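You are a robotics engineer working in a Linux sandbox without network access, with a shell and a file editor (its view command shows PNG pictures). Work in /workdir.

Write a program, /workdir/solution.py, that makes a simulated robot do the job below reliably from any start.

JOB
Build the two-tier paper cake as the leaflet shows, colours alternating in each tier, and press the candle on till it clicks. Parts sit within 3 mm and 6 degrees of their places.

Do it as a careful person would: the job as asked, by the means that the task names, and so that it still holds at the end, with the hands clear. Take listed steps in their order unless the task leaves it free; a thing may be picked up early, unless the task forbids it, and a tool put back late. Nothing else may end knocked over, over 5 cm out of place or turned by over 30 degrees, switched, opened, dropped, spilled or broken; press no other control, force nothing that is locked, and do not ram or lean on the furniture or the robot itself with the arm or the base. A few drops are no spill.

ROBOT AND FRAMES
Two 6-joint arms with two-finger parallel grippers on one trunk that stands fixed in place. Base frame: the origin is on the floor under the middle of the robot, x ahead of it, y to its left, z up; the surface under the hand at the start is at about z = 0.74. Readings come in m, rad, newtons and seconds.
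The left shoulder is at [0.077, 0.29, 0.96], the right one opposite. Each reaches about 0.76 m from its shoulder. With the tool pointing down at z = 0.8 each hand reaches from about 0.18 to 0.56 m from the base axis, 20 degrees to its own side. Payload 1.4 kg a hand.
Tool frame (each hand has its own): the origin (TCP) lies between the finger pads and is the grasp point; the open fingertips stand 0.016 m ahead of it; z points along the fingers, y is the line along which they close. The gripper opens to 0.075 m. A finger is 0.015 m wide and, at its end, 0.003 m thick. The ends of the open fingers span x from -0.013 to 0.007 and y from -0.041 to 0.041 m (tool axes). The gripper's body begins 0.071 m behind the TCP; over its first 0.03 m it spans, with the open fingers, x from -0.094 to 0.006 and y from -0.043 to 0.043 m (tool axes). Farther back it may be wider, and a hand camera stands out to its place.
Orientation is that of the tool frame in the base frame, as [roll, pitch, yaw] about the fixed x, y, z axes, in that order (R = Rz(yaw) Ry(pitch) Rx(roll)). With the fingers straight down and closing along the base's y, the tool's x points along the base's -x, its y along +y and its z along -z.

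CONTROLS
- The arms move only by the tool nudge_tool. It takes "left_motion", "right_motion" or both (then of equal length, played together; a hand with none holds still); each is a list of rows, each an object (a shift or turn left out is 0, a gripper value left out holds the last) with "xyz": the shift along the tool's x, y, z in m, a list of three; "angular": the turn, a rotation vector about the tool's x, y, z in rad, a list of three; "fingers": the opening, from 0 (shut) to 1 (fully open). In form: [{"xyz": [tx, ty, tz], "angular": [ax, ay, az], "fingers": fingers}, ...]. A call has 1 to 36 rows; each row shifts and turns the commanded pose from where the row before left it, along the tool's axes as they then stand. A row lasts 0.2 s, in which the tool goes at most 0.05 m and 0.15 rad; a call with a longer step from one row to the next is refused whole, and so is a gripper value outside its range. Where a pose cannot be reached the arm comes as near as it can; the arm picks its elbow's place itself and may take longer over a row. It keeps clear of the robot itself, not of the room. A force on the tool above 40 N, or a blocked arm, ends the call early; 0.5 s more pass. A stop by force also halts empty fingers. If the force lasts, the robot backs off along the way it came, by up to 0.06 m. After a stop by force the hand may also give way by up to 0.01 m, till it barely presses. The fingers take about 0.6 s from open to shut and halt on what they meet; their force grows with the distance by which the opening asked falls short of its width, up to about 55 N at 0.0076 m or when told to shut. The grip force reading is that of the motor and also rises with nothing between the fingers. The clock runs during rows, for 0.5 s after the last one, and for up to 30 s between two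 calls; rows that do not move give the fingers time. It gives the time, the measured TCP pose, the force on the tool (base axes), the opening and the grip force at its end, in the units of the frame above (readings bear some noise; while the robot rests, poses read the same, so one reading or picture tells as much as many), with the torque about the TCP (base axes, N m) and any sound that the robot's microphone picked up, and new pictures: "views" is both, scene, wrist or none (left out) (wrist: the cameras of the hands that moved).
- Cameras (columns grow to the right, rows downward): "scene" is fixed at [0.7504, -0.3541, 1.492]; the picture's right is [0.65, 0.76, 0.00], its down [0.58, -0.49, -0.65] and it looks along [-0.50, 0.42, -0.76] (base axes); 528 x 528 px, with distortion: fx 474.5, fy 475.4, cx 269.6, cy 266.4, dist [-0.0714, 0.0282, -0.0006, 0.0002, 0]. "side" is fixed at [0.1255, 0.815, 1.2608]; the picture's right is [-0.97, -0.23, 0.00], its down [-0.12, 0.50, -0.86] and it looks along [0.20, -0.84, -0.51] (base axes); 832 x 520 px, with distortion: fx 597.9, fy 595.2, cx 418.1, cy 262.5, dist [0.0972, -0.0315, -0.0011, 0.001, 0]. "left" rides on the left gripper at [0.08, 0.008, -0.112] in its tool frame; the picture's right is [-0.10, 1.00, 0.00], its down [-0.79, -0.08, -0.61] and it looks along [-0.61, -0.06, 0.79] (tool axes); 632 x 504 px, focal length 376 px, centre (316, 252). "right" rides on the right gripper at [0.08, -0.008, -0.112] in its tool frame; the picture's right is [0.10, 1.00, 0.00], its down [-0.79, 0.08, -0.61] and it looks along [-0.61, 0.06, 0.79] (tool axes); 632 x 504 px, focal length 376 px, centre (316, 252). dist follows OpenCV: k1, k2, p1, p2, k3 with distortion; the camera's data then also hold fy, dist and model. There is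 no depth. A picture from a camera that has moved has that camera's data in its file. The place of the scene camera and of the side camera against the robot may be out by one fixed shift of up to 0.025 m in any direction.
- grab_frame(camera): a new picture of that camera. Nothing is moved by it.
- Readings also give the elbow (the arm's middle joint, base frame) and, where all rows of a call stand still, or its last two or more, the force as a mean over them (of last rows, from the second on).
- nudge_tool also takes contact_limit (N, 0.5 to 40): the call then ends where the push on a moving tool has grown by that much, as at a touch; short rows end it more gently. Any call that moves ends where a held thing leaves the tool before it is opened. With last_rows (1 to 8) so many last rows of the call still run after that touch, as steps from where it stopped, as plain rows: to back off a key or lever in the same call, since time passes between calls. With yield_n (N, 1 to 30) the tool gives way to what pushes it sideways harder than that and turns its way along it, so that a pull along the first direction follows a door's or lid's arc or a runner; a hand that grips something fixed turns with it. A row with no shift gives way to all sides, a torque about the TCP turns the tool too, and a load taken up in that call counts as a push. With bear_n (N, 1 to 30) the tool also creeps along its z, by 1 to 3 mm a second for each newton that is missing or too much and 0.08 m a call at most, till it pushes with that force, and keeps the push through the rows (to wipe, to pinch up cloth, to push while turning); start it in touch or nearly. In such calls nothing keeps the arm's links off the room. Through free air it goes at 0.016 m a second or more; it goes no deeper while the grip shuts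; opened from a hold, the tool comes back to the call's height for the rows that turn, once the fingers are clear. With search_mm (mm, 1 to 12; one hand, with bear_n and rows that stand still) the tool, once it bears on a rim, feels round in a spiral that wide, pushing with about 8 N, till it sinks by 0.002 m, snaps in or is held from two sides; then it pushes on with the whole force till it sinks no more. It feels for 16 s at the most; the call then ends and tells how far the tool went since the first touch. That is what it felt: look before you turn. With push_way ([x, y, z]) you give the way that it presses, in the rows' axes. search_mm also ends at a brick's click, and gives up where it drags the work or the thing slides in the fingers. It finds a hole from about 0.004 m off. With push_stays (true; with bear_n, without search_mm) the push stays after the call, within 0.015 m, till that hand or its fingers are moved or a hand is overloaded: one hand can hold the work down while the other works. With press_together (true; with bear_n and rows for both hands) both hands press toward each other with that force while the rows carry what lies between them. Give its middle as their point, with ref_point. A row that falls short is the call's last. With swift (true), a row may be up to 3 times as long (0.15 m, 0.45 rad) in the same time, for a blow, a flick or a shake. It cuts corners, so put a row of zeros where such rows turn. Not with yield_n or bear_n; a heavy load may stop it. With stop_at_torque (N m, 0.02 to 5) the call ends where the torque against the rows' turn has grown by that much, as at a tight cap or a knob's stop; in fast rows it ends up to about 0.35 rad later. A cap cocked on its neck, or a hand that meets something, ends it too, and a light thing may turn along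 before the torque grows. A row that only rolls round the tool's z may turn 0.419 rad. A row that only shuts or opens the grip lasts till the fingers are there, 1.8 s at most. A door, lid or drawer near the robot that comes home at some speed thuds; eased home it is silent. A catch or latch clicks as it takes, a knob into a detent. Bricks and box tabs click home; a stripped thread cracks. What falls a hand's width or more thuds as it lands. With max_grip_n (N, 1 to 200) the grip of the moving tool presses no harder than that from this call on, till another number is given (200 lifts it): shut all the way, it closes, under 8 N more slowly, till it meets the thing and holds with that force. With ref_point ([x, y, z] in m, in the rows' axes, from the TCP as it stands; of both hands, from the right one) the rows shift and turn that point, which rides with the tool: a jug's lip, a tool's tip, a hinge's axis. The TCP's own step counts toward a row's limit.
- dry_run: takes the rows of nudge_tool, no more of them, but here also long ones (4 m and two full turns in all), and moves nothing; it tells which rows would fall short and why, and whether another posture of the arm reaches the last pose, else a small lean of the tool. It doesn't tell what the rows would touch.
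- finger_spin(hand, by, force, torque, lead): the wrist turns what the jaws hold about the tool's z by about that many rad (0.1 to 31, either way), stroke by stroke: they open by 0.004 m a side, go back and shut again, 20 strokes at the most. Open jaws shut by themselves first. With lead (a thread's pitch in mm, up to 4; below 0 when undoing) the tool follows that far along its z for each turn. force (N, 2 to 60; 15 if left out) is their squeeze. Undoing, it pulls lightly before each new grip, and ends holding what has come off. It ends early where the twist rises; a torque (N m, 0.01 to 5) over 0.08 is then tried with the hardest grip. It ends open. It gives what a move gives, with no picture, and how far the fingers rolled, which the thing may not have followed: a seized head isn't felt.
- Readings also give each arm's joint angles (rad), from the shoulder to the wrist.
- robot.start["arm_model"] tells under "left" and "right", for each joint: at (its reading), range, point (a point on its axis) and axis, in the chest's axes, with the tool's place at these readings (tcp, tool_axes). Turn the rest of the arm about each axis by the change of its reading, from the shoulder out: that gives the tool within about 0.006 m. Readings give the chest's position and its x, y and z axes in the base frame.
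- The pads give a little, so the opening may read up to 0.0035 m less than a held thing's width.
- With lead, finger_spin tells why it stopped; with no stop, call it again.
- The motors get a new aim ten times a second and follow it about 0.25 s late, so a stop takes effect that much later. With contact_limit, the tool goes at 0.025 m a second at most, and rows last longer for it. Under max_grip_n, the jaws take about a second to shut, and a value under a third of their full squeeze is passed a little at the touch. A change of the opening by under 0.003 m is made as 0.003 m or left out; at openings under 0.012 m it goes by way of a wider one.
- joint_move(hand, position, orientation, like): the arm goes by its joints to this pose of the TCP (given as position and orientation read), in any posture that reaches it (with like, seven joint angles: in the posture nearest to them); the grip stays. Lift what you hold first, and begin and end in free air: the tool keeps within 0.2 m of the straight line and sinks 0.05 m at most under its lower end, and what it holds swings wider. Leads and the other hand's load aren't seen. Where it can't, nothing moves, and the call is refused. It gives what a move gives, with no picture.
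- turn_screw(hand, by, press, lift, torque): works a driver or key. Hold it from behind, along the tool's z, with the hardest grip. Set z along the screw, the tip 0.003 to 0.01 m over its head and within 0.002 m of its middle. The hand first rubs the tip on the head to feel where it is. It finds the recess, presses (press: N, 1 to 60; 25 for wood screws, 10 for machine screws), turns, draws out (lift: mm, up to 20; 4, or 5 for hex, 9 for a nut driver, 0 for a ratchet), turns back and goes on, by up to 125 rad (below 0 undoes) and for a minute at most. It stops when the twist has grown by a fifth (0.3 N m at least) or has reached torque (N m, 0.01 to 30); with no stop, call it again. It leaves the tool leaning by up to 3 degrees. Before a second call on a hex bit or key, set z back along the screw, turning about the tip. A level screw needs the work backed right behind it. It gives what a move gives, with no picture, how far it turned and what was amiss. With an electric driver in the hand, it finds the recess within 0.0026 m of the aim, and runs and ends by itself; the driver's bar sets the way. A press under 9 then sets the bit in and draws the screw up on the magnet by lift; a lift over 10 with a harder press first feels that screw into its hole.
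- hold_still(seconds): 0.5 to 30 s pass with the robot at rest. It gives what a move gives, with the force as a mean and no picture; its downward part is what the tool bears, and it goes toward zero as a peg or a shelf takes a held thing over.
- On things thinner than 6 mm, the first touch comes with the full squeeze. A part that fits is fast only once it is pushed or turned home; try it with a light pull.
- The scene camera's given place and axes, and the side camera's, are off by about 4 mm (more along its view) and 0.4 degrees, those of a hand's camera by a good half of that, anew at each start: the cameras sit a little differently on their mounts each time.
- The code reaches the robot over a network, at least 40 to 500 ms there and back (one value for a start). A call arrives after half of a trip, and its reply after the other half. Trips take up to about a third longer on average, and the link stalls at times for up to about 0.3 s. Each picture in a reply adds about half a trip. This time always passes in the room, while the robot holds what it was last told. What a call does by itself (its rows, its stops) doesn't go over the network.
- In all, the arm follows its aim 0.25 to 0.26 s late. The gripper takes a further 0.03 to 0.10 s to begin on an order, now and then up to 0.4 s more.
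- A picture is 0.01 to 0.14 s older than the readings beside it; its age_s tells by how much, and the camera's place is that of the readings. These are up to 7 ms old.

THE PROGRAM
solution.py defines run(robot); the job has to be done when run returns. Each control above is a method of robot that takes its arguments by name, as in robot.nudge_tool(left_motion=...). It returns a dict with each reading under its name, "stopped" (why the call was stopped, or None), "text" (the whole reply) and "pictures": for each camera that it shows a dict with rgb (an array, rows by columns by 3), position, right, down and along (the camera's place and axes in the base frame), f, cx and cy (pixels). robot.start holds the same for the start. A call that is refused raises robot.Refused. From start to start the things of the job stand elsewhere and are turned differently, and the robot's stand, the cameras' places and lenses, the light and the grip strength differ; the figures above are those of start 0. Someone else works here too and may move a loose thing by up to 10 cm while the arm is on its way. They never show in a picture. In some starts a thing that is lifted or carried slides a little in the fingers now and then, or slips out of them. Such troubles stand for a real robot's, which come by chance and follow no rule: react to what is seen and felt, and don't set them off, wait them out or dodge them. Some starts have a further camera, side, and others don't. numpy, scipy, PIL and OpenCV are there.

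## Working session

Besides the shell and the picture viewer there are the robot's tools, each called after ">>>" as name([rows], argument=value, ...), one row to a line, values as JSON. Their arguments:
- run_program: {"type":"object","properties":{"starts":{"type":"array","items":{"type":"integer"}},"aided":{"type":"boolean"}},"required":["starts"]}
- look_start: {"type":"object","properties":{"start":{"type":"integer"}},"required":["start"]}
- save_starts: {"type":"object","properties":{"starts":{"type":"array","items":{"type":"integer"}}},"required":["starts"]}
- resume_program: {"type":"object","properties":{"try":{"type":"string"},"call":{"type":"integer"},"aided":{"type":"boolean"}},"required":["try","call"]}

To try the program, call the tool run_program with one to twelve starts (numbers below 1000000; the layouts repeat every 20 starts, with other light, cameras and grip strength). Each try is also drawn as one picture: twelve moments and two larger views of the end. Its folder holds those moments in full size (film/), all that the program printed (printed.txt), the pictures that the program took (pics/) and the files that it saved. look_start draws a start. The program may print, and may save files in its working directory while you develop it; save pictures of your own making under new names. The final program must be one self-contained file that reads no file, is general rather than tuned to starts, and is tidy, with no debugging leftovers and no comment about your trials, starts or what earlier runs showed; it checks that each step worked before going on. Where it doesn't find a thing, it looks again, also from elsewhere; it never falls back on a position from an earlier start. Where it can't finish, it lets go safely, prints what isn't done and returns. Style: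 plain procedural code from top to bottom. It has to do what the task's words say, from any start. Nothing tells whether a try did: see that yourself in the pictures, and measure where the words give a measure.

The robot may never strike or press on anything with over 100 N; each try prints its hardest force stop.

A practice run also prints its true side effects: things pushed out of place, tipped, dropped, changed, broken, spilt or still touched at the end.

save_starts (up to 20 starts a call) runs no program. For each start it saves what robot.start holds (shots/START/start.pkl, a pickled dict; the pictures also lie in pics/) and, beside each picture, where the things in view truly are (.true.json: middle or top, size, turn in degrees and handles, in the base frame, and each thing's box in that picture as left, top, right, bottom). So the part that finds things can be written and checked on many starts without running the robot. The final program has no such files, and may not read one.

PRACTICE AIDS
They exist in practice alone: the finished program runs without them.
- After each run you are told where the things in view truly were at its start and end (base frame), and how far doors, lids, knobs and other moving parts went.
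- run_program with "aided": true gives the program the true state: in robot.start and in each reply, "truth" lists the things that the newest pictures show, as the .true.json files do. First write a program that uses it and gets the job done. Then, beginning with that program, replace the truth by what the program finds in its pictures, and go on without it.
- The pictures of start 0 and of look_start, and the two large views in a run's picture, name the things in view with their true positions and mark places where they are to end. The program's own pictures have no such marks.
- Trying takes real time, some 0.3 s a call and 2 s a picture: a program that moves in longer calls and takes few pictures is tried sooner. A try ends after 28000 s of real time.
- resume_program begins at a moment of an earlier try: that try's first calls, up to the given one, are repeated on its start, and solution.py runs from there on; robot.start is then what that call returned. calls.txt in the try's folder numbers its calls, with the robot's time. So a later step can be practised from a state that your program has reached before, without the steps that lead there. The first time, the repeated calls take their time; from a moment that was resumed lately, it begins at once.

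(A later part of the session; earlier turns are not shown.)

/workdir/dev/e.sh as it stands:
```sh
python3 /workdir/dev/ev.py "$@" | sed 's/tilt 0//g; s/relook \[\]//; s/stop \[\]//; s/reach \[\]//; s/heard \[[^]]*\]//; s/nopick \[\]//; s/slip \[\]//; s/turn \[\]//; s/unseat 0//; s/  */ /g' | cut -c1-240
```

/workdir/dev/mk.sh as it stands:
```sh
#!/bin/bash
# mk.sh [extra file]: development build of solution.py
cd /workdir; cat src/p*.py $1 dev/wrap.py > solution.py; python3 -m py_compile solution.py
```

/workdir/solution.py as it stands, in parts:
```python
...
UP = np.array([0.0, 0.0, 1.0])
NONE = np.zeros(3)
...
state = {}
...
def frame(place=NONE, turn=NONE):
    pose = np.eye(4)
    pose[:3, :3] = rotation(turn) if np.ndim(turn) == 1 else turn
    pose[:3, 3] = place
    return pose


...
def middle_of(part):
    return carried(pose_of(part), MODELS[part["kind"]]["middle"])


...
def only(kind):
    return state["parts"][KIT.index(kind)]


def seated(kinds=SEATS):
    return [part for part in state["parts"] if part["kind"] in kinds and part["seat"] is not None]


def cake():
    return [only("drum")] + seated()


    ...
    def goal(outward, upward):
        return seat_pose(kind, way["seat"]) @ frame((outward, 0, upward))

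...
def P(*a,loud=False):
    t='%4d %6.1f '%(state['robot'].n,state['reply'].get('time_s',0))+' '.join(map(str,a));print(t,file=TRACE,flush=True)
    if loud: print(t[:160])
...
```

>>> run_program(starts=[442,450,451,452,453,454,455,456,457,458,459,462], aided=true)

```text
start 442: the program ran to its end; ended at 1190 s after 658 calls; force stops 0; side effects: none; picture: runs/048_start442/film.png
truly, at the start (base frame, m): gold cake drum middle [0.493, 0.075, 0.804], turned -92.0 degrees; large pink cake wedge middle [0.379, 0.247, 0.772], turned -2.0 degrees; large brown cake wedge middle [0.385, 0.327, 0.772], turned 178.0 degrees; large pink cake wedge middle [0.479, 0.323, 0.772], turned -2.0 degrees; large brown cake wedge middle [0.384, 0.407, 0.772], turned -2.0 degrees; large pink cake wedge middle [0.485, 0.403, 0.772], turned 178.0 degrees; large brown cake wedge middle [0.48, 0.243, 0.772], turned 178.0 degrees; large pink cake wedge middle [0.575, 0.24, 0.772], turned -2.0 degrees; large brown cake wedge middle [0.581, 0.32, 0.772], turned 178.0 degrees; small tier board middle [0.557, -0.248, 0.778], turned -78.0 degrees; small yellow cake wedge middle [0.364, -0.093, 0.768], turned 7.0 degrees; small white cake wedge middle [0.362, -0.173, 0.768], turned -9.0 degrees; small yellow cake wedge middle [0.434, -0.095, 0.768], turned -13.0 degrees; small white cake wedge middle [0.359, -0.253, 0.768], turned 4.0 degrees; small yellow cake wedge middle [0.429, -0.256, 0.768], turned 10.0 degrees; small white cake wedge middle [0.432, -0.175, 0.768], turned -6.0 degrees
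truly, at the end (base frame, m): gold cake drum middle [0.493, 0.075, 0.804], turned -92.0 degrees; large pink cake wedge middle [0.494, 0.124, 0.784], turned 88.0 degrees; large brown cake wedge middle [0.529, 0.109, 0.784], turned 43.0 degrees; large pink cake wedge middle [0.444, 0.078, 0.784], turned 178.0 degrees; large brown cake wedge middle [0.525, 0.039, 0.784], turned -48.0 degrees; large pink cake wedge middle [0.49, 0.026, 0.784], turned -93.0 degrees; large brown cake wedge middle [0.459, 0.112, 0.784], turned 133.0 degrees; large pink cake wedge middle [0.542, 0.072, 0.784], turned -3.0 degrees; large brown cake wedge middle [0.455, 0.041, 0.784], turned -138.0 degrees; small tier board middle [0.493, 0.076, 0.823], turned -1.0 degrees; small yellow cake wedge middle [0.466, 0.093, 0.824], turned 148.0 degrees; small white cake wedge middle [0.494, 0.107, 0.824], turned 88.0 degrees; small yellow cake wedge middle [0.521, 0.09, 0.824], turned 28.0 degrees; small white cake wedge middle [0.464, 0.062, 0.824], turned -152.0 degrees; small yellow cake wedge middle [0.49, 0.044, 0.824], turned -93.0 degrees; small white cake wedge middle [0.519, 0.058, 0.824], turned -33.0 degrees
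the pink part slipped out of the fingers
The cake is built and the candle is on.
calls 658 cpu 82 MB 202

start 450: the program ran to its end; ended at 1106 s after 610 calls; force stops 0; side effects: none; picture: runs/048_start450/film.png
truly, at the start (base frame, m): gold cake drum middle [0.385, 0.097, 0.804], turned -90.0 degrees; large pink cake wedge middle [0.266, 0.265, 0.772], turned 0.0 degrees; large brown cake wedge middle [0.269, 0.345, 0.772], turned 180.0 degrees; large pink cake wedge middle [0.364, 0.345, 0.772], turned 0.0 degrees; large brown cake wedge middle [0.266, 0.425, 0.772], turned 0.0 degrees; large pink cake wedge middle [0.367, 0.425, 0.772], turned 180.0 degrees; large brown cake wedge middle [0.367, 0.265, 0.772], turned 180.0 degrees; large pink cake wedge middle [0.462, 0.264, 0.772], turned 0.0 degrees; large brown cake wedge middle [0.465, 0.344, 0.772], turned 180.0 degrees; small tier board middle [0.431, -0.204, 0.778], turned -90.0 degrees; small yellow cake wedge middle [0.261, -0.075, 0.768], turned 9.0 degrees; small white cake wedge middle [0.261, -0.155, 0.768], turned -7.0 degrees; small yellow cake wedge middle [0.331, -0.075, 0.768], turned -11.0 degrees; small white cake wedge middle [0.26, -0.235, 0.768], turned 6.0 degrees; small yellow cake wedge middle [0.331, -0.236, 0.768], turned 12.0 degrees; small white cake wedge middle [0.331, -0.155, 0.768], turned -4.0 degrees
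truly, at the end (base frame, m): gold cake drum middle [0.385, 0.097, 0.804], turned -90.0 degrees; large pink cake wedge middle [0.384, 0.146, 0.784], turned 91.0 degrees; large brown cake wedge middle [0.349, 0.133, 0.784], turned 135.0 degrees; large pink cake wedge middle [0.384, 0.048, 0.784], turned -90.0 degrees; large brown cake wedge middle [0.35, 0.062, 0.784], turned -135.0 degrees; large pink cake wedge middle [0.335, 0.097, 0.784], turned -180.0 degrees; large brown cake wedge middle [0.419, 0.062, 0.784], turned -45.0 degrees; large pink cake wedge middle [0.433, 0.096, 0.784], turned 0.0 degrees; large brown cake wedge middle [0.419, 0.132, 0.784], turned 45.0 degrees; small tier board middle [0.384, 0.097, 0.823], turned 135.0 degrees; small yellow cake wedge middle [0.412, 0.113, 0.824], turned 28.0 degrees; small white cake wedge middle [0.411, 0.081, 0.824], turned -31.0 degrees; small yellow cake wedge middle [0.384, 0.066, 0.824], turned -91.0 degrees; small white cake wedge middle [0.357, 0.081, 0.824], turned -151.0 degrees; small yellow cake wedge middle [0.357, 0.112, 0.824], turned 149.0 degrees; small white cake wedge middle [0.384, 0.129, 0.824], turned 90.0 degrees
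The cake is built and the candle is on.
calls 610 cpu 84 MB 214

start 451: the program ran to its end; ended at 1068 s after 629 calls; force stops 0; side effects: none; picture: runs/048_start451/film.png
truly, at the start (base frame, m): gold cake drum middle [0.326, 0.06, 0.804], turned -88.0 degrees; large pink cake wedge middle [0.2, 0.223, 0.772], turned 2.0 degrees; large brown cake wedge middle [0.2, 0.303, 0.772], turned -178.0 degrees; large pink cake wedge middle [0.294, 0.307, 0.772], turned 2.0 degrees; large brown cake wedge middle [0.193, 0.383, 0.772], turned 2.0 degrees; large pink cake wedge middle [0.294, 0.387, 0.772], turned -178.0 degrees; large brown cake wedge middle [0.301, 0.227, 0.772], turned -178.0 degrees; large pink cake wedge middle [0.395, 0.231, 0.772], turned 2.0 degrees; large brown cake wedge middle [0.395, 0.311, 0.772], turned -178.0 degrees; small tier board middle [0.387, -0.238, 0.778], turned -88.0 degrees; small yellow cake wedge middle [0.211, -0.118, 0.768], turned 11.0 degrees; small white cake wedge middle [0.214, -0.197, 0.768], turned -5.0 degrees; small yellow cake wedge middle [0.281, -0.114, 0.768], turned -9.0 degrees; small white cake wedge middle [0.217, -0.277, 0.768], turned 8.0 degrees; small yellow cake wedge middle [0.287, -0.275, 0.768], turned 14.0 degrees; small white cake wedge middle [0.284, -0.194, 0.768], turned -2.0 degrees
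truly, at the end (base frame, m): gold cake drum middle [0.326, 0.06, 0.804], turned -88.0 degrees; large pink cake wedge middle [0.324, 0.109, 0.784], turned 92.0 degrees; large brown cake wedge middle [0.362, 0.026, 0.784], turned -43.0 degrees; large pink cake wedge middle [0.376, 0.062, 0.784], turned 2.0 degrees; large brown cake wedge middle [0.359, 0.096, 0.784], turned 47.0 degrees; large pink cake wedge middle [0.277, 0.059, 0.784], turned -178.0 degrees; large brown cake wedge middle [0.292, 0.025, 0.784], turned -133.0 degrees; large pink cake wedge middle [0.327, 0.01, 0.784], turned -88.0 degrees; large brown cake wedge middle [0.29, 0.094, 0.784], turned 137.0 degrees; small tier board middle [0.326, 0.06, 0.823], turned -147.0 degrees; small yellow cake wedge middle [0.354, 0.076, 0.824], turned 32.0 degrees; small white cake wedge middle [0.3, 0.044, 0.824], turned -149.0 degrees; small yellow cake wedge middle [0.326, 0.028, 0.824], turned -89.0 degrees; small white cake wedge middle [0.353, 0.044, 0.824], turned -30.0 degrees; small yellow cake wedge middle [0.298, 0.075, 0.824], turned 152.0 degrees; small white cake wedge middle [0.326, 0.091, 0.824], turned 92.0 degrees
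The cake is built and the candle is on.
calls 629 cpu 103 MB 205

start 452: the program ran to its end; ended at 1148 s after 560 calls; force stops 0; side effects: none; picture: runs/048_start452/film.png
truly, at the start (base frame, m): gold cake drum middle [0.447, 0.093, 0.804], turned -90.0 degrees; large pink cake wedge middle [0.327, 0.261, 0.772], turned 0.0 degrees; large brown cake wedge middle [0.33, 0.341, 0.772], turned -180.0 degrees; large pink cake wedge middle [0.425, 0.341, 0.772], turned 0.0 degrees; large brown cake wedge middle [0.326, 0.421, 0.772], turned 0.0 degrees; large pink cake wedge middle [0.428, 0.421, 0.772], turned -180.0 degrees; large brown cake wedge middle [0.428, 0.261, 0.772], turned -180.0 degrees; large pink cake wedge middle [0.523, 0.261, 0.772], turned 0.0 degrees; large brown cake wedge middle [0.526, 0.341, 0.772], turned -180.0 degrees; small tier board middle [0.519, -0.245, 0.777], turned -32.0 degrees; small yellow cake wedge middle [0.325, -0.08, 0.768], turned 9.0 degrees; small white cake wedge middle [0.325, -0.159, 0.768], turned -7.0 degrees; small yellow cake wedge middle [0.395, -0.078, 0.768], turned -11.0 degrees; small white cake wedge middle [0.326, -0.24, 0.768], turned 6.0 degrees; small yellow cake wedge middle [0.396, -0.24, 0.768], turned 12.0 degrees; small white cake wedge middle [0.395, -0.159, 0.768], turned -4.0 degrees
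truly, at the end (base frame, m): gold cake drum middle [0.447, 0.093, 0.804], turned -90.0 degrees; large pink cake wedge middle [0.446, 0.043, 0.784], turned -90.0 degrees; large brown cake wedge middle [0.482, 0.059, 0.784], turned -45.0 degrees; large pink cake wedge middle [0.496, 0.094, 0.784], turned 0.0 degrees; large brown cake wedge middle [0.481, 0.128, 0.784], turned 45.0 degrees; large pink cake wedge middle [0.398, 0.093, 0.784], turned -180.0 degrees; large brown cake wedge middle [0.412, 0.129, 0.784], turned 135.0 degrees; large pink cake wedge middle [0.447, 0.143, 0.784], turned 90.0 degrees; large brown cake wedge middle [0.412, 0.058, 0.784], turned -135.0 degrees; small tier board middle [0.447, 0.094, 0.823], turned 73.0 degrees; small yellow cake wedge middle [0.447, 0.063, 0.824], turned -89.0 degrees; small white cake wedge middle [0.446, 0.124, 0.824], turned 91.0 degrees; small yellow cake wedge middle [0.474, 0.111, 0.824], turned 31.0 degrees; small white cake wedge middle [0.42, 0.077, 0.824], turned -149.0 degrees; small yellow cake wedge middle [0.419, 0.11, 0.824], turned 151.0 degrees; small white cake wedge middle [0.475, 0.079, 0.824], turned -29.0 degrees
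The cake is built and the candle is on.
calls 560 cpu 74 MB 215

start 453: the program ran to its end; ended at 1498 s after 768 calls; force stops 0; side effects: none; picture: runs/048_start453/film.png
truly, at the start (base frame, m): gold cake drum middle [0.55, 0.11, 0.804], turned -90.0 degrees; large pink cake wedge middle [0.43, 0.278, 0.772], turned 0.0 degrees; large brown cake wedge middle [0.433, 0.358, 0.772], turned -180.0 degrees; large pink cake wedge middle [0.528, 0.358, 0.772], turned 0.0 degrees; large brown cake wedge middle [0.43, 0.438, 0.772], turned 0.0 degrees; large pink cake wedge middle [0.531, 0.438, 0.772], turned -180.0 degrees; large brown cake wedge middle [0.532, 0.278, 0.772], turned -180.0 degrees; large pink cake wedge middle [0.626, 0.278, 0.772], turned 0.0 degrees; large brown cake wedge middle [0.629, 0.358, 0.772], turned -180.0 degrees; small tier board middle [0.622, -0.193, 0.778], turned 171.0 degrees; small yellow cake wedge middle [0.427, -0.062, 0.768], turned 9.0 degrees; small white cake wedge middle [0.427, -0.141, 0.768], turned -7.0 degrees; small yellow cake wedge middle [0.497, -0.061, 0.768], turned -11.0 degrees; small white cake wedge middle [0.427, -0.222, 0.768], turned 6.0 degrees; small yellow cake wedge middle [0.496, -0.178, 0.768], turned -148.0 degrees; small white cake wedge middle [0.657, -0.073, 0.768], turned 1.0 degrees
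truly, at the end (base frame, m): gold cake drum middle [0.55, 0.11, 0.804], turned -90.0 degrees; large pink cake wedge middle [0.549, 0.161, 0.784], turned 90.0 degrees; large brown cake wedge middle [0.584, 0.145, 0.784], turned 45.0 degrees; large pink cake wedge middle [0.5, 0.11, 0.784], turned 180.0 degrees; large brown cake wedge middle [0.584, 0.075, 0.784], turned -46.0 degrees; large pink cake wedge middle [0.55, 0.06, 0.784], turned -91.0 degrees; large brown cake wedge middle [0.514, 0.146, 0.784], turned 134.0 degrees; large pink cake wedge middle [0.599, 0.11, 0.784], turned -1.0 degrees; large brown cake wedge middle [0.515, 0.076, 0.784], turned -135.0 degrees; small tier board middle [0.549, 0.11, 0.823], turned -161.0 degrees; small yellow cake wedge middle [0.521, 0.126, 0.824], turned 150.0 degrees; small white cake wedge middle [0.576, 0.095, 0.824], turned -29.0 degrees; small yellow cake wedge middle [0.576, 0.126, 0.824], turned 29.0 degrees; small white cake wedge middle [0.522, 0.095, 0.824], turned -151.0 degrees; small yellow cake wedge middle [0.55, 0.079, 0.824], turned -90.0 degrees; small white cake wedge middle [0.548, 0.141, 0.824], turned 90.0 degrees
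The cake is built and the candle is on.
calls 768 cpu 137 MB 217

start 454: the program ran to its end; ended at 1188 s after 600 calls; force stops 0; side effects: none; picture: runs/048_start454/film.png
truly, at the start (base frame, m): gold cake drum middle [0.505, 0.076, 0.804], turned -90.0 degrees; large pink cake wedge middle [0.386, 0.245, 0.772], turned 0.0 degrees; large brown cake wedge middle [0.39, 0.325, 0.772], turned 180.0 degrees; large pink cake wedge middle [0.485, 0.324, 0.772], turned 0.0 degrees; large brown cake wedge middle [0.387, 0.405, 0.772], turned 0.0 degrees; large pink cake wedge middle [0.488, 0.404, 0.772], turned 180.0 degrees; large brown cake wedge middle [0.488, 0.244, 0.772], turned 180.0 degrees; large pink cake wedge middle [0.582, 0.244, 0.772], turned 0.0 degrees; large brown cake wedge middle [0.586, 0.324, 0.772], turned 180.0 degrees; small tier board middle [0.552, -0.224, 0.778], turned -90.0 degrees; small yellow cake wedge middle [0.381, -0.096, 0.768], turned 9.0 degrees; small white cake wedge middle [0.381, -0.175, 0.768], turned -7.0 degrees; small yellow cake wedge middle [0.451, -0.095, 0.768], turned -11.0 degrees; small white cake wedge middle [0.381, -0.255, 0.768], turned 6.0 degrees; small yellow cake wedge middle [0.451, -0.256, 0.768], turned 12.0 degrees; small white cake wedge middle [0.451, -0.175, 0.768], turned -4.0 degrees
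truly, at the end (base frame, m): gold cake drum middle [0.505, 0.076, 0.804], turned -90.0 degrees; large pink cake wedge middle [0.505, 0.026, 0.784], turned -90.0 degrees; large brown cake wedge middle [0.539, 0.111, 0.784], turned 46.0 degrees; large pink cake wedge middle [0.504, 0.126, 0.784], turned 91.0 degrees; large brown cake wedge middle [0.541, 0.042, 0.784], turned -45.0 degrees; large pink cake wedge middle [0.455, 0.076, 0.784], turned -180.0 degrees; large brown cake wedge middle [0.47, 0.041, 0.784], turned -135.0 degrees; large pink cake wedge middle [0.554, 0.077, 0.784], turned 0.0 degrees; large brown cake wedge middle [0.47, 0.11, 0.784], turned 136.0 degrees; small tier board middle [0.505, 0.077, 0.823], turned -62.0 degrees; small yellow cake wedge middle [0.532, 0.093, 0.824], turned 32.0 degrees; small white cake wedge middle [0.504, 0.109, 0.824], turned 90.0 degrees; small yellow cake wedge middle [0.505, 0.045, 0.824], turned -88.0 degrees; small white cake wedge middle [0.478, 0.06, 0.824], turned -148.0 degrees; small yellow cake wedge middle [0.477, 0.093, 0.824], turned 151.0 degrees; small white cake wedge middle [0.531, 0.061, 0.824], turned -28.0 degrees
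The cake is built and the candle is on.
calls 600 cpu 80 MB 214

start 455: the program ran to its end; ended at 1126 s after 607 calls; force stops 0; side effects: none; picture: runs/048_start455/film.png
truly, at the start (base frame, m): gold cake drum middle [0.493, 0.062, 0.804], turned -91.0 degrees; large pink cake wedge middle [0.375, 0.231, 0.772], turned -1.0 degrees; large brown cake wedge middle [0.379, 0.311, 0.772], turned 179.0 degrees; large pink cake wedge middle [0.474, 0.311, 0.772], turned -1.0 degrees; large brown cake wedge middle [0.376, 0.391, 0.772], turned -1.0 degrees; large pink cake wedge middle [0.477, 0.39, 0.772], turned 179.0 degrees; large brown cake wedge middle [0.476, 0.23, 0.772], turned 179.0 degrees; large pink cake wedge middle [0.571, 0.23, 0.772], turned -1.0 degrees; large brown cake wedge middle [0.575, 0.31, 0.772], turned 179.0 degrees; small tier board middle [0.559, -0.225, 0.778], turned -71.0 degrees; small yellow cake wedge middle [0.369, -0.109, 0.768], turned 8.0 degrees; small white cake wedge middle [0.368, -0.188, 0.768], turned -8.0 degrees; small yellow cake wedge middle [0.439, -0.109, 0.768], turned -12.0 degrees; small white cake wedge middle [0.367, -0.269, 0.768], turned 5.0 degrees; small yellow cake wedge middle [0.437, -0.27, 0.768], turned 11.0 degrees; small white cake wedge middle [0.438, -0.189, 0.768], turned -5.0 degrees
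truly, at the end (base frame, m): gold cake drum middle [0.493, 0.062, 0.804], turned -91.0 degrees; large pink cake wedge middle [0.494, 0.112, 0.784], turned 89.0 degrees; large brown cake wedge middle [0.528, 0.097, 0.784], turned 44.0 degrees; large pink cake wedge middle [0.493, 0.013, 0.784], turned -90.0 degrees; large brown cake wedge middle [0.528, 0.027, 0.784], turned -45.0 degrees; large pink cake wedge middle [0.443, 0.063, 0.784], turned 179.0 degrees; large brown cake wedge middle [0.458, 0.028, 0.784], turned -135.0 degrees; large pink cake wedge middle [0.542, 0.062, 0.784], turned 0.0 degrees; large brown cake wedge middle [0.458, 0.098, 0.784], turned 134.0 degrees; small tier board middle [0.493, 0.063, 0.823], turned -24.0 degrees; small yellow cake wedge middle [0.52, 0.079, 0.824], turned 30.0 degrees; small white cake wedge middle [0.492, 0.094, 0.824], turned 91.0 degrees; small yellow cake wedge middle [0.493, 0.031, 0.824], turned -88.0 degrees; small white cake wedge middle [0.466, 0.045, 0.824], turned -148.0 degrees; small yellow cake wedge middle [0.466, 0.079, 0.824], turned 151.0 degrees; small white cake wedge middle [0.519, 0.048, 0.824], turned -29.0 degrees
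The cake is built and the candle is on.
calls 607 cpu 80 MB 205

start 456: the program ran to its end; ended at 1048 s after 582 calls; force stops 0; side effects: none; picture: runs/048_start456/film.png
truly, at the start (base frame, m): gold cake drum middle [0.391, 0.13, 0.804], turned -90.0 degrees; large pink cake wedge middle [0.271, 0.297, 0.772], turned 0.0 degrees; large brown cake wedge middle [0.274, 0.377, 0.772], turned -180.0 degrees; large pink cake wedge middle [0.368, 0.378, 0.772], turned 0.0 degrees; large brown cake wedge middle [0.27, 0.457, 0.772], turned 0.0 degrees; large pink cake wedge middle [0.371, 0.458, 0.772], turned -180.0 degrees; large brown cake wedge middle [0.372, 0.298, 0.772], turned -180.0 degrees; large pink cake wedge middle [0.467, 0.298, 0.772], turned 0.0 degrees; large brown cake wedge middle [0.47, 0.378, 0.772], turned -180.0 degrees; small tier board middle [0.44, -0.134, 0.778], turned 88.0 degrees; small yellow cake wedge middle [0.27, -0.043, 0.768], turned 9.0 degrees; small white cake wedge middle [0.27, -0.122, 0.768], turned -7.0 degrees; small yellow cake wedge middle [0.34, -0.042, 0.768], turned -11.0 degrees; small white cake wedge middle [0.271, -0.203, 0.768], turned 6.0 degrees; small yellow cake wedge middle [0.341, -0.203, 0.768], turned 12.0 degrees; small white cake wedge middle [0.34, -0.122, 0.768], turned -4.0 degrees
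truly, at the end (base frame, m): gold cake drum middle [0.391, 0.13, 0.804], turned -90.0 degrees; large pink cake wedge middle [0.39, 0.08, 0.784], turned -91.0 degrees; large brown cake wedge middle [0.356, 0.094, 0.784], turned -136.0 degrees; large pink cake wedge middle [0.441, 0.129, 0.784], turned 0.0 degrees; large brown cake wedge middle [0.425, 0.094, 0.784], turned -46.0 degrees; large pink cake wedge middle [0.342, 0.13, 0.784], turned 180.0 degrees; large brown cake wedge middle [0.355, 0.165, 0.784], turned 135.0 degrees; large pink cake wedge middle [0.392, 0.179, 0.784], turned 90.0 degrees; large brown cake wedge middle [0.427, 0.164, 0.784], turned 45.0 degrees; small tier board middle [0.391, 0.131, 0.823], turned -173.0 degrees; small yellow cake wedge middle [0.364, 0.148, 0.824], turned 147.0 degrees; small white cake wedge middle [0.392, 0.161, 0.824], turned 87.0 degrees; small yellow cake wedge middle [0.42, 0.145, 0.824], turned 28.0 degrees; small white cake wedge middle [0.363, 0.115, 0.824], turned -153.0 degrees; small yellow cake wedge middle [0.39, 0.1, 0.824], turned -93.0 degrees; small white cake wedge middle [0.418, 0.115, 0.824], turned -32.0 degrees
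the board part slipped out of the fingers
The cake is built and the candle is on.
calls 582 cpu 85 MB 214

start 457: the program ran to its end; ended at 1074 s after 521 calls; force stops 0; side effects: none; picture: runs/048_start457/film.png
truly, at the start (base frame, m): gold cake drum middle [0.4, 0.119, 0.804], turned -92.0 degrees; large pink cake wedge middle [0.285, 0.291, 0.772], turned -2.0 degrees; large brown cake wedge middle [0.291, 0.371, 0.772], turned 178.0 degrees; large pink cake wedge middle [0.386, 0.368, 0.772], turned -2.0 degrees; large brown cake wedge middle [0.29, 0.451, 0.772], turned -2.0 degrees; large pink cake wedge middle [0.392, 0.448, 0.772], turned 178.0 degrees; large brown cake wedge middle [0.387, 0.288, 0.772], turned 178.0 degrees; large pink cake wedge middle [0.481, 0.285, 0.772], turned -2.0 degrees; large brown cake wedge middle [0.487, 0.365, 0.772], turned 178.0 degrees; small tier board middle [0.465, -0.207, 0.778], turned 68.0 degrees; small yellow cake wedge middle [0.271, -0.049, 0.768], turned 7.0 degrees; small white cake wedge middle [0.269, -0.128, 0.768], turned -9.0 degrees; small yellow cake wedge middle [0.341, -0.05, 0.768], turned -13.0 degrees; small white cake wedge middle [0.266, -0.209, 0.768], turned 4.0 degrees; small yellow cake wedge middle [0.336, -0.211, 0.768], turned 10.0 degrees; small white cake wedge middle [0.339, -0.131, 0.768], turned -6.0 degrees
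truly, at the end (base frame, m): gold cake drum middle [0.4, 0.119, 0.804], turned -92.0 degrees; large pink cake wedge middle [0.399, 0.07, 0.784], turned -91.0 degrees; large brown cake wedge middle [0.434, 0.084, 0.784], turned -46.0 degrees; large pink cake wedge middle [0.449, 0.119, 0.784], turned -1.0 degrees; large brown cake wedge middle [0.364, 0.085, 0.784], turned -136.0 degrees; large pink cake wedge middle [0.35, 0.12, 0.784], turned 178.0 degrees; large brown cake wedge middle [0.365, 0.156, 0.784], turned 133.0 degrees; large pink cake wedge middle [0.401, 0.168, 0.784], turned 89.0 degrees; large brown cake wedge middle [0.435, 0.153, 0.784], turned 44.0 degrees; small tier board middle [0.4, 0.119, 0.823], turned 159.0 degrees; small yellow cake wedge middle [0.372, 0.136, 0.824], turned 149.0 degrees; small white cake wedge middle [0.4, 0.15, 0.824], turned 88.0 degrees; small yellow cake wedge middle [0.427, 0.135, 0.824], turned 29.0 degrees; small white cake wedge middle [0.372, 0.104, 0.824], turned -152.0 degrees; small yellow cake wedge middle [0.398, 0.087, 0.824], turned -91.0 degrees; small white cake wedge middle [0.427, 0.103, 0.824], turned -32.0 degrees
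The cake is built and the candle is on.
calls 521 cpu 77 MB 217

start 458: the program ran to its end; ended at 1208 s after 617 calls; force stops 0; side effects: none; picture: runs/048_start458/film.png
truly, at the start (base frame, m): gold cake drum middle [0.388, 0.093, 0.804], turned -88.0 degrees; large pink cake wedge middle [0.261, 0.256, 0.772], turned 2.0 degrees; large brown cake wedge middle [0.261, 0.336, 0.772], turned -178.0 degrees; large pink cake wedge middle [0.356, 0.34, 0.772], turned 2.0 degrees; large brown cake wedge middle [0.255, 0.416, 0.772], turned 2.0 degrees; large pink cake wedge middle [0.356, 0.42, 0.772], turned -178.0 degrees; large brown cake wedge middle [0.363, 0.261, 0.772], turned -178.0 degrees; large pink cake wedge middle [0.457, 0.265, 0.772], turned 2.0 degrees; large brown cake wedge middle [0.457, 0.345, 0.772], turned -178.0 degrees; small tier board middle [0.449, -0.204, 0.778], turned -88.0 degrees; small yellow cake wedge middle [0.273, -0.084, 0.768], turned 11.0 degrees; small white cake wedge middle [0.276, -0.163, 0.768], turned -5.0 degrees; small yellow cake wedge middle [0.343, -0.08, 0.768], turned -9.0 degrees; small white cake wedge middle [0.279, -0.244, 0.768], turned 8.0 degrees; small yellow cake wedge middle [0.349, -0.241, 0.768], turned 14.0 degrees; small white cake wedge middle [0.346, -0.16, 0.768], turned -2.0 degrees
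truly, at the end (base frame, m): gold cake drum middle [0.388, 0.094, 0.804], turned -88.0 degrees; large pink cake wedge middle [0.385, 0.143, 0.784], turned 93.0 degrees; large brown cake wedge middle [0.354, 0.057, 0.784], turned -133.0 degrees; large pink cake wedge middle [0.437, 0.095, 0.784], turned 3.0 degrees; large brown cake wedge middle [0.421, 0.13, 0.784], turned 48.0 degrees; large pink cake wedge middle [0.339, 0.091, 0.784], turned -178.0 degrees; large brown cake wedge middle [0.423, 0.059, 0.784], turned -42.0 degrees; large pink cake wedge middle [0.389, 0.043, 0.784], turned -88.0 degrees; large brown cake wedge middle [0.35, 0.127, 0.784], turned 138.0 degrees; small tier board middle [0.388, 0.094, 0.823], turned -12.0 degrees; small yellow cake wedge middle [0.391, 0.062, 0.824], turned -86.0 degrees; small white cake wedge middle [0.417, 0.08, 0.824], turned -26.0 degrees; small yellow cake wedge middle [0.415, 0.111, 0.824], turned 33.0 degrees; small white cake wedge middle [0.363, 0.076, 0.824], turned -147.0 degrees; small yellow cake wedge middle [0.36, 0.106, 0.824], turned 153.0 degrees; small white cake wedge middle [0.386, 0.124, 0.824], turned 93.0 degrees
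The cake is built and the candle is on.
calls 617 cpu 85 MB 212

start 459: the program ran to its end; ended at 1139 s after 575 calls; force stops 0; side effects: none; picture: runs/048_start459/film.png
truly, at the start (base frame, m): gold cake drum middle [0.512, 0.069, 0.804], turned 102.0 degrees; large pink cake wedge middle [0.436, 0.242, 0.772], turned -2.0 degrees; large brown cake wedge middle [0.442, 0.321, 0.772], turned 178.0 degrees; large pink cake wedge middle [0.537, 0.318, 0.772], turned -2.0 degrees; large brown cake wedge middle [0.442, 0.401, 0.772], turned -2.0 degrees; large pink cake wedge middle [0.543, 0.398, 0.772], turned 178.0 degrees; large brown cake wedge middle [0.537, 0.238, 0.772], turned 178.0 degrees; large pink cake wedge middle [0.632, 0.235, 0.772], turned -2.0 degrees; large brown cake wedge middle [0.638, 0.314, 0.772], turned 178.0 degrees; small tier board middle [0.587, -0.232, 0.778], turned -92.0 degrees; small yellow cake wedge middle [0.42, -0.099, 0.768], turned 7.0 degrees; small white cake wedge middle [0.418, -0.178, 0.768], turned -9.0 degrees; small yellow cake wedge middle [0.49, -0.1, 0.768], turned -13.0 degrees; small white cake wedge middle [0.415, -0.258, 0.768], turned 4.0 degrees; small yellow cake wedge middle [0.485, -0.261, 0.768], turned 10.0 degrees; small white cake wedge middle [0.487, -0.18, 0.768], turned -6.0 degrees
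truly, at the end (base frame, m): gold cake drum middle [0.512, 0.069, 0.804], turned 102.0 degrees; large pink cake wedge middle [0.514, 0.118, 0.784], turned 89.0 degrees; large brown cake wedge middle [0.548, 0.102, 0.784], turned 44.0 degrees; large pink cake wedge middle [0.512, 0.019, 0.784], turned -91.0 degrees; large brown cake wedge middle [0.547, 0.034, 0.784], turned -46.0 degrees; large pink cake wedge middle [0.463, 0.07, 0.784], turned 178.0 degrees; large brown cake wedge middle [0.478, 0.106, 0.784], turned 134.0 degrees; large pink cake wedge middle [0.562, 0.068, 0.784], turned -1.0 degrees; large brown cake wedge middle [0.478, 0.034, 0.784], turned -136.0 degrees; small tier board middle [0.512, 0.069, 0.823], turned -46.0 degrees; small yellow cake wedge middle [0.541, 0.085, 0.824], turned 29.0 degrees; small white cake wedge middle [0.512, 0.101, 0.824], turned 89.0 degrees; small yellow cake wedge middle [0.51, 0.039, 0.824], turned -91.0 degrees; small white cake wedge middle [0.484, 0.055, 0.824], turned -151.0 degrees; small yellow cake wedge middle [0.485, 0.086, 0.824], turned 149.0 degrees; small white cake wedge middle [0.538, 0.054, 0.824], turned -31.0 degrees
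The cake is built and the candle is on.
calls 575 cpu 84 MB 212

start 462: the program ran to its end; ended at 1529 s after 650 calls; force stops 0; side effects: none; picture: runs/048_start462/film.png
truly, at the start (base frame, m): gold cake drum middle [0.493, 0.075, 0.804], turned -92.0 degrees; large pink cake wedge middle [0.379, 0.247, 0.772], turned -2.0 degrees; large brown cake wedge middle [0.385, 0.327, 0.772], turned 178.0 degrees; large pink cake wedge middle [0.479, 0.323, 0.772], turned -2.0 degrees; large brown cake wedge middle [0.384, 0.407, 0.772], turned -2.0 degrees; large pink cake wedge middle [0.485, 0.403, 0.772], turned 178.0 degrees; large brown cake wedge middle [0.48, 0.243, 0.772], turned 178.0 degrees; large pink cake wedge middle [0.575, 0.24, 0.772], turned -2.0 degrees; large brown cake wedge middle [0.581, 0.32, 0.772], turned 178.0 degrees; small tier board middle [0.557, -0.248, 0.778], turned -78.0 degrees; small yellow cake wedge middle [0.364, -0.093, 0.768], turned 7.0 degrees; small white cake wedge middle [0.362, -0.173, 0.768], turned -9.0 degrees; small yellow cake wedge middle [0.434, -0.095, 0.768], turned -13.0 degrees; small white cake wedge middle [0.359, -0.253, 0.768], turned 4.0 degrees; small yellow cake wedge middle [0.429, -0.256, 0.768], turned 10.0 degrees; small white cake wedge middle [0.432, -0.175, 0.768], turned -6.0 degrees
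truly, at the end (base frame, m): gold cake drum middle [0.493, 0.075, 0.804], turned -92.0 degrees; large pink cake wedge middle [0.494, 0.124, 0.784], turned 89.0 degrees; large brown cake wedge middle [0.459, 0.112, 0.784], turned 134.0 degrees; large pink cake wedge middle [0.444, 0.076, 0.784], turned 178.0 degrees; large brown cake wedge middle [0.528, 0.109, 0.784], turned 44.0 degrees; large pink cake wedge middle [0.492, 0.024, 0.784], turned -91.0 degrees; large brown cake wedge middle [0.527, 0.04, 0.784], turned -46.0 degrees; large pink cake wedge middle [0.542, 0.074, 0.784], turned -1.0 degrees; large brown cake wedge middle [0.456, 0.04, 0.784], turned -137.0 degrees; small tier board middle [0.492, 0.075, 0.823], turned -4.0 degrees; small yellow cake wedge middle [0.466, 0.092, 0.824], turned 148.0 degrees; small white cake wedge middle [0.493, 0.106, 0.824], turned 87.0 degrees; small yellow cake wedge middle [0.52, 0.09, 0.824], turned 28.0 degrees; small white cake wedge middle [0.464, 0.06, 0.824], turned -152.0 degrees; small yellow cake wedge middle [0.491, 0.043, 0.824], turned -93.0 degrees; small white cake wedge middle [0.519, 0.059, 0.824], turned -33.0 degrees
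the pink part slipped out of the fingers
the brown part slipped out of the fingers
The cake is built and the candle is on.
calls 650 cpu 120 MB 311
```

```bash
cd /workdir && bash dev/e.sh 048 | cut -c1-200; grep -h "SIGHT right 1" runs/048_*/trace.txt | awk '{printf "%s ",$NF}'; echo; ls notes* *.md 2>/dev/null
```

```text
048_start442 large 8/8 max 1.5mm 0.8deg small 6/6 max 1.2mm 1.6deg phase -0.9 | plans 18 relay 1 insp 6 trim 0 turn ['3.9', '0.8'] slip ['86'] est 1.2/2.6 [] OK
048_start450 large 8/8 max 1.7mm 1.1deg small 6/6 max 1.5mm 2.1deg phase 0.2 | plans 16 relay 0 insp 6 trim 0 turn ['2.7', '0.2'] est 1.3/2.0 [] OK
048_start451 large 8/8 max 1.0mm 0.3deg small 6/6 max 1.3mm 1.6deg phase -1.3 | plans 18 relay 1 insp 5 trim 0 nopick ['129'] est 1.4/1.2 [] OK
048_start452 large 8/8 max 1.2mm 0.1deg small 6/6 max 1.9mm 0.4deg phase 1.3 | plans 16 relay 0 insp 5 trim 0 est 1.5/1.1 [] OK
048_start453 large 8/8 max 1.8mm 1.0deg small 6/6 max 1.7mm 1.8deg phase 0.7 | plans 19 relay 3 insp 5 trim 3 relook ['624'] est 1.3/2.4 [] OK
048_start454 large 8/8 max 0.8mm 0.7deg small 6/6 max 1.7mm 1.4deg phase -0.1 | plans 17 relay 0 insp 5 trim 0 nopick ['408'] est 1.0/1.4 [] OK
048_start455 large 8/8 max 0.8mm 0.5deg small 6/6 max 2.2mm 1.1deg phase 1.4 | plans 16 relay 0 insp 5 trim 1 est 1.6/1.2 [] OK
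048_start456 large 8/8 max 1.4mm 0.6deg small 6/6 max 1.7mm 1.2deg phase -1.2 | plans 19 relay 1 insp 5 trim 0 nopick ['175'] slip ['280'] est 1.3/1.4 [] OK
048_start457 large 8/8 max 1.5mm 1.0deg small 6/6 max 1.4mm 0.9deg phase -0.1 | plans 16 relay 0 insp 5 trim 0 est 1.1/1.1 [] OK
048_start458 large 8/8 max 2.0mm 0.7deg small 6/6 max 1.7mm 1.7deg phase 2.4 | plans 16 relay 0 insp 5 trim 2 est 1.5/1.7 [] OK
048_start459 large 8/8 max 1.8mm 0.9deg small 6/6 max 2.0mm 0.8deg phase -0.7 | plans 17 relay 0 insp 6 trim 0 turn ['2.8', '0.5'] nopick ['140'] est 1.3/0.9 [] OK
048_start462 large 8/8 max 1.5mm 0.7deg small 6/6 max 1.2mm 1.2deg phase -0.5 | plans 20 relay 1 insp 5 trim 0 relook ['382'] nopick ['45'] slip ['57', '187'] est 1.1/1.5 [] OK
0.1 0.0 0.0 0.0 0.5 0.1 0.0 0.0 0.0 0.0 0.2 0.1 
```

>>> look_start(start=459)

```text
time_s: 0.0
left_position: [0.2558, 0.4734, 0.961]
left_orientation: [3.135, -0.007, -3.133]
left_wrist_force: [0.5, -0.1, 0.3]
left_moment: [0.01, 0.03, 0.0]
left_finger_gap: 0.075
left_grasp_force: 0.1
left_joint angles: [-0.621, 0.096, 0.0, 1.803, 1.246, 1.58, -0.613]
left_elbow: [0.0971, 0.326, 1.223]
right_position: [0.2705, -0.4511, 1.0009]
right_orientation: [-3.135, -0.007, 3.133]
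right_wrist_force: [-0.1, 0.8, 0.2]
right_moment: [-0.01, 0.0, 0.01]
right_finger_gap: 0.075
right_grasp_force: 0.0
right_joint angles: [-0.532, 0.094, 0.0, 1.646, 1.403, 1.58, -0.524]
right_elbow: [0.0991, -0.323, 1.223]
chest position: [0.0, -0.0, 0.9602]
chest axes: [[1.0, 0.0, 0.0], [0.0, 1.0, 0.0], [0.0, 0.0, 1.0]]
pictures: runs/049_start459/pics/000_scene.png, runs/049_start459/pics/000_right.png, runs/049_start459/pics/000_left.png, runs/049_start459/pics/000_side.png
```

View /workdir/runs/049_start459/pics/000_side.png

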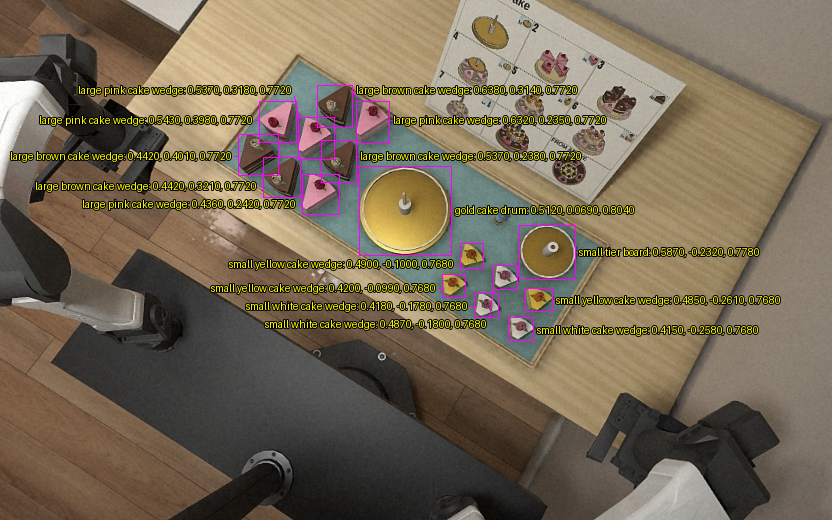

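View /workdir/runs/048_start459/film.png

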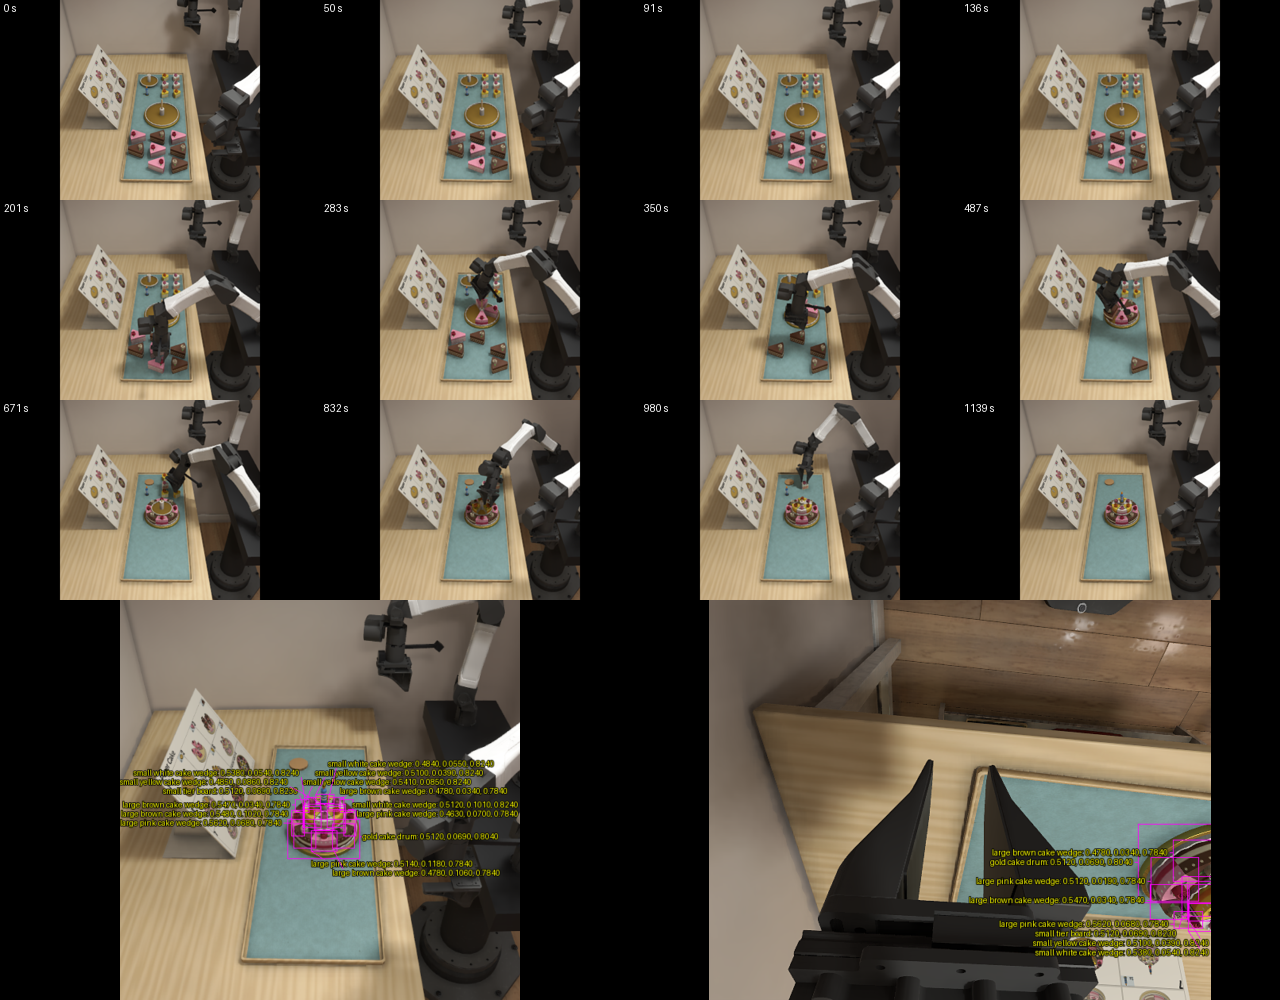

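```bash
cd /workdir && cat > dev/x_shift.py <<'E'

# ---- development: displace the drum or the cake in the filter, as if someone had moved it
import os as _os
_S=int(_os.getcwd().split('start')[-1].split('/')[0]) if 'start' in _os.getcwd() else None
_rng=None;_plan_=[]
def _shift(d):
    a=_rng.uniform(0,6.3);pv=frame(middle_of(only('drum')));M=frame(d*np.array([np.cos(a),np.sin(a),0]))@pv@frame(NONE,_rng.uniform(-.25,.25)*UP*bool(seated()))@inv(pv)
    for p in cake(): p['pose']=M@p['pose']
    P('SHIFT',round(d),len(seated()))
_travel0=travel;_count=[0]
def travel(hand,goal,*a,**k):
    global _rng
    if _rng is None:
        _rng=np.random.default_rng(int(1e4*abs(state['robot'].start['left_position'][0])+1e7*abs(state['robot'].start['right_position'][1])))
        _plan_.extend([int(_rng.integers(3,9)),int(_rng.integers(1,16))])
    _count[0]+=1
    ok=_travel0(hand,goal,*a,**k)
    if _count[0]==_plan_[0] and only('drum')['pose'] is not None: _shift(_rng.uniform(15,70))
    if state['linked'] and len(seated())==_plan_[1] and norm((goal[:3,3]-middle_of(only('drum')))[:2])<130:
        _plan_[1]=-1;_shift(_rng.uniform(25,90))
    return ok
E
bash dev/mk.sh dev/x_shift.py; grep -n "_travel0\|^_travel=" solution.py
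```

```text
2310:_travel0=travel;_count=[0]
2317:    ok=_travel0(hand,goal,*a,**k)
2364:_travel=travel
```

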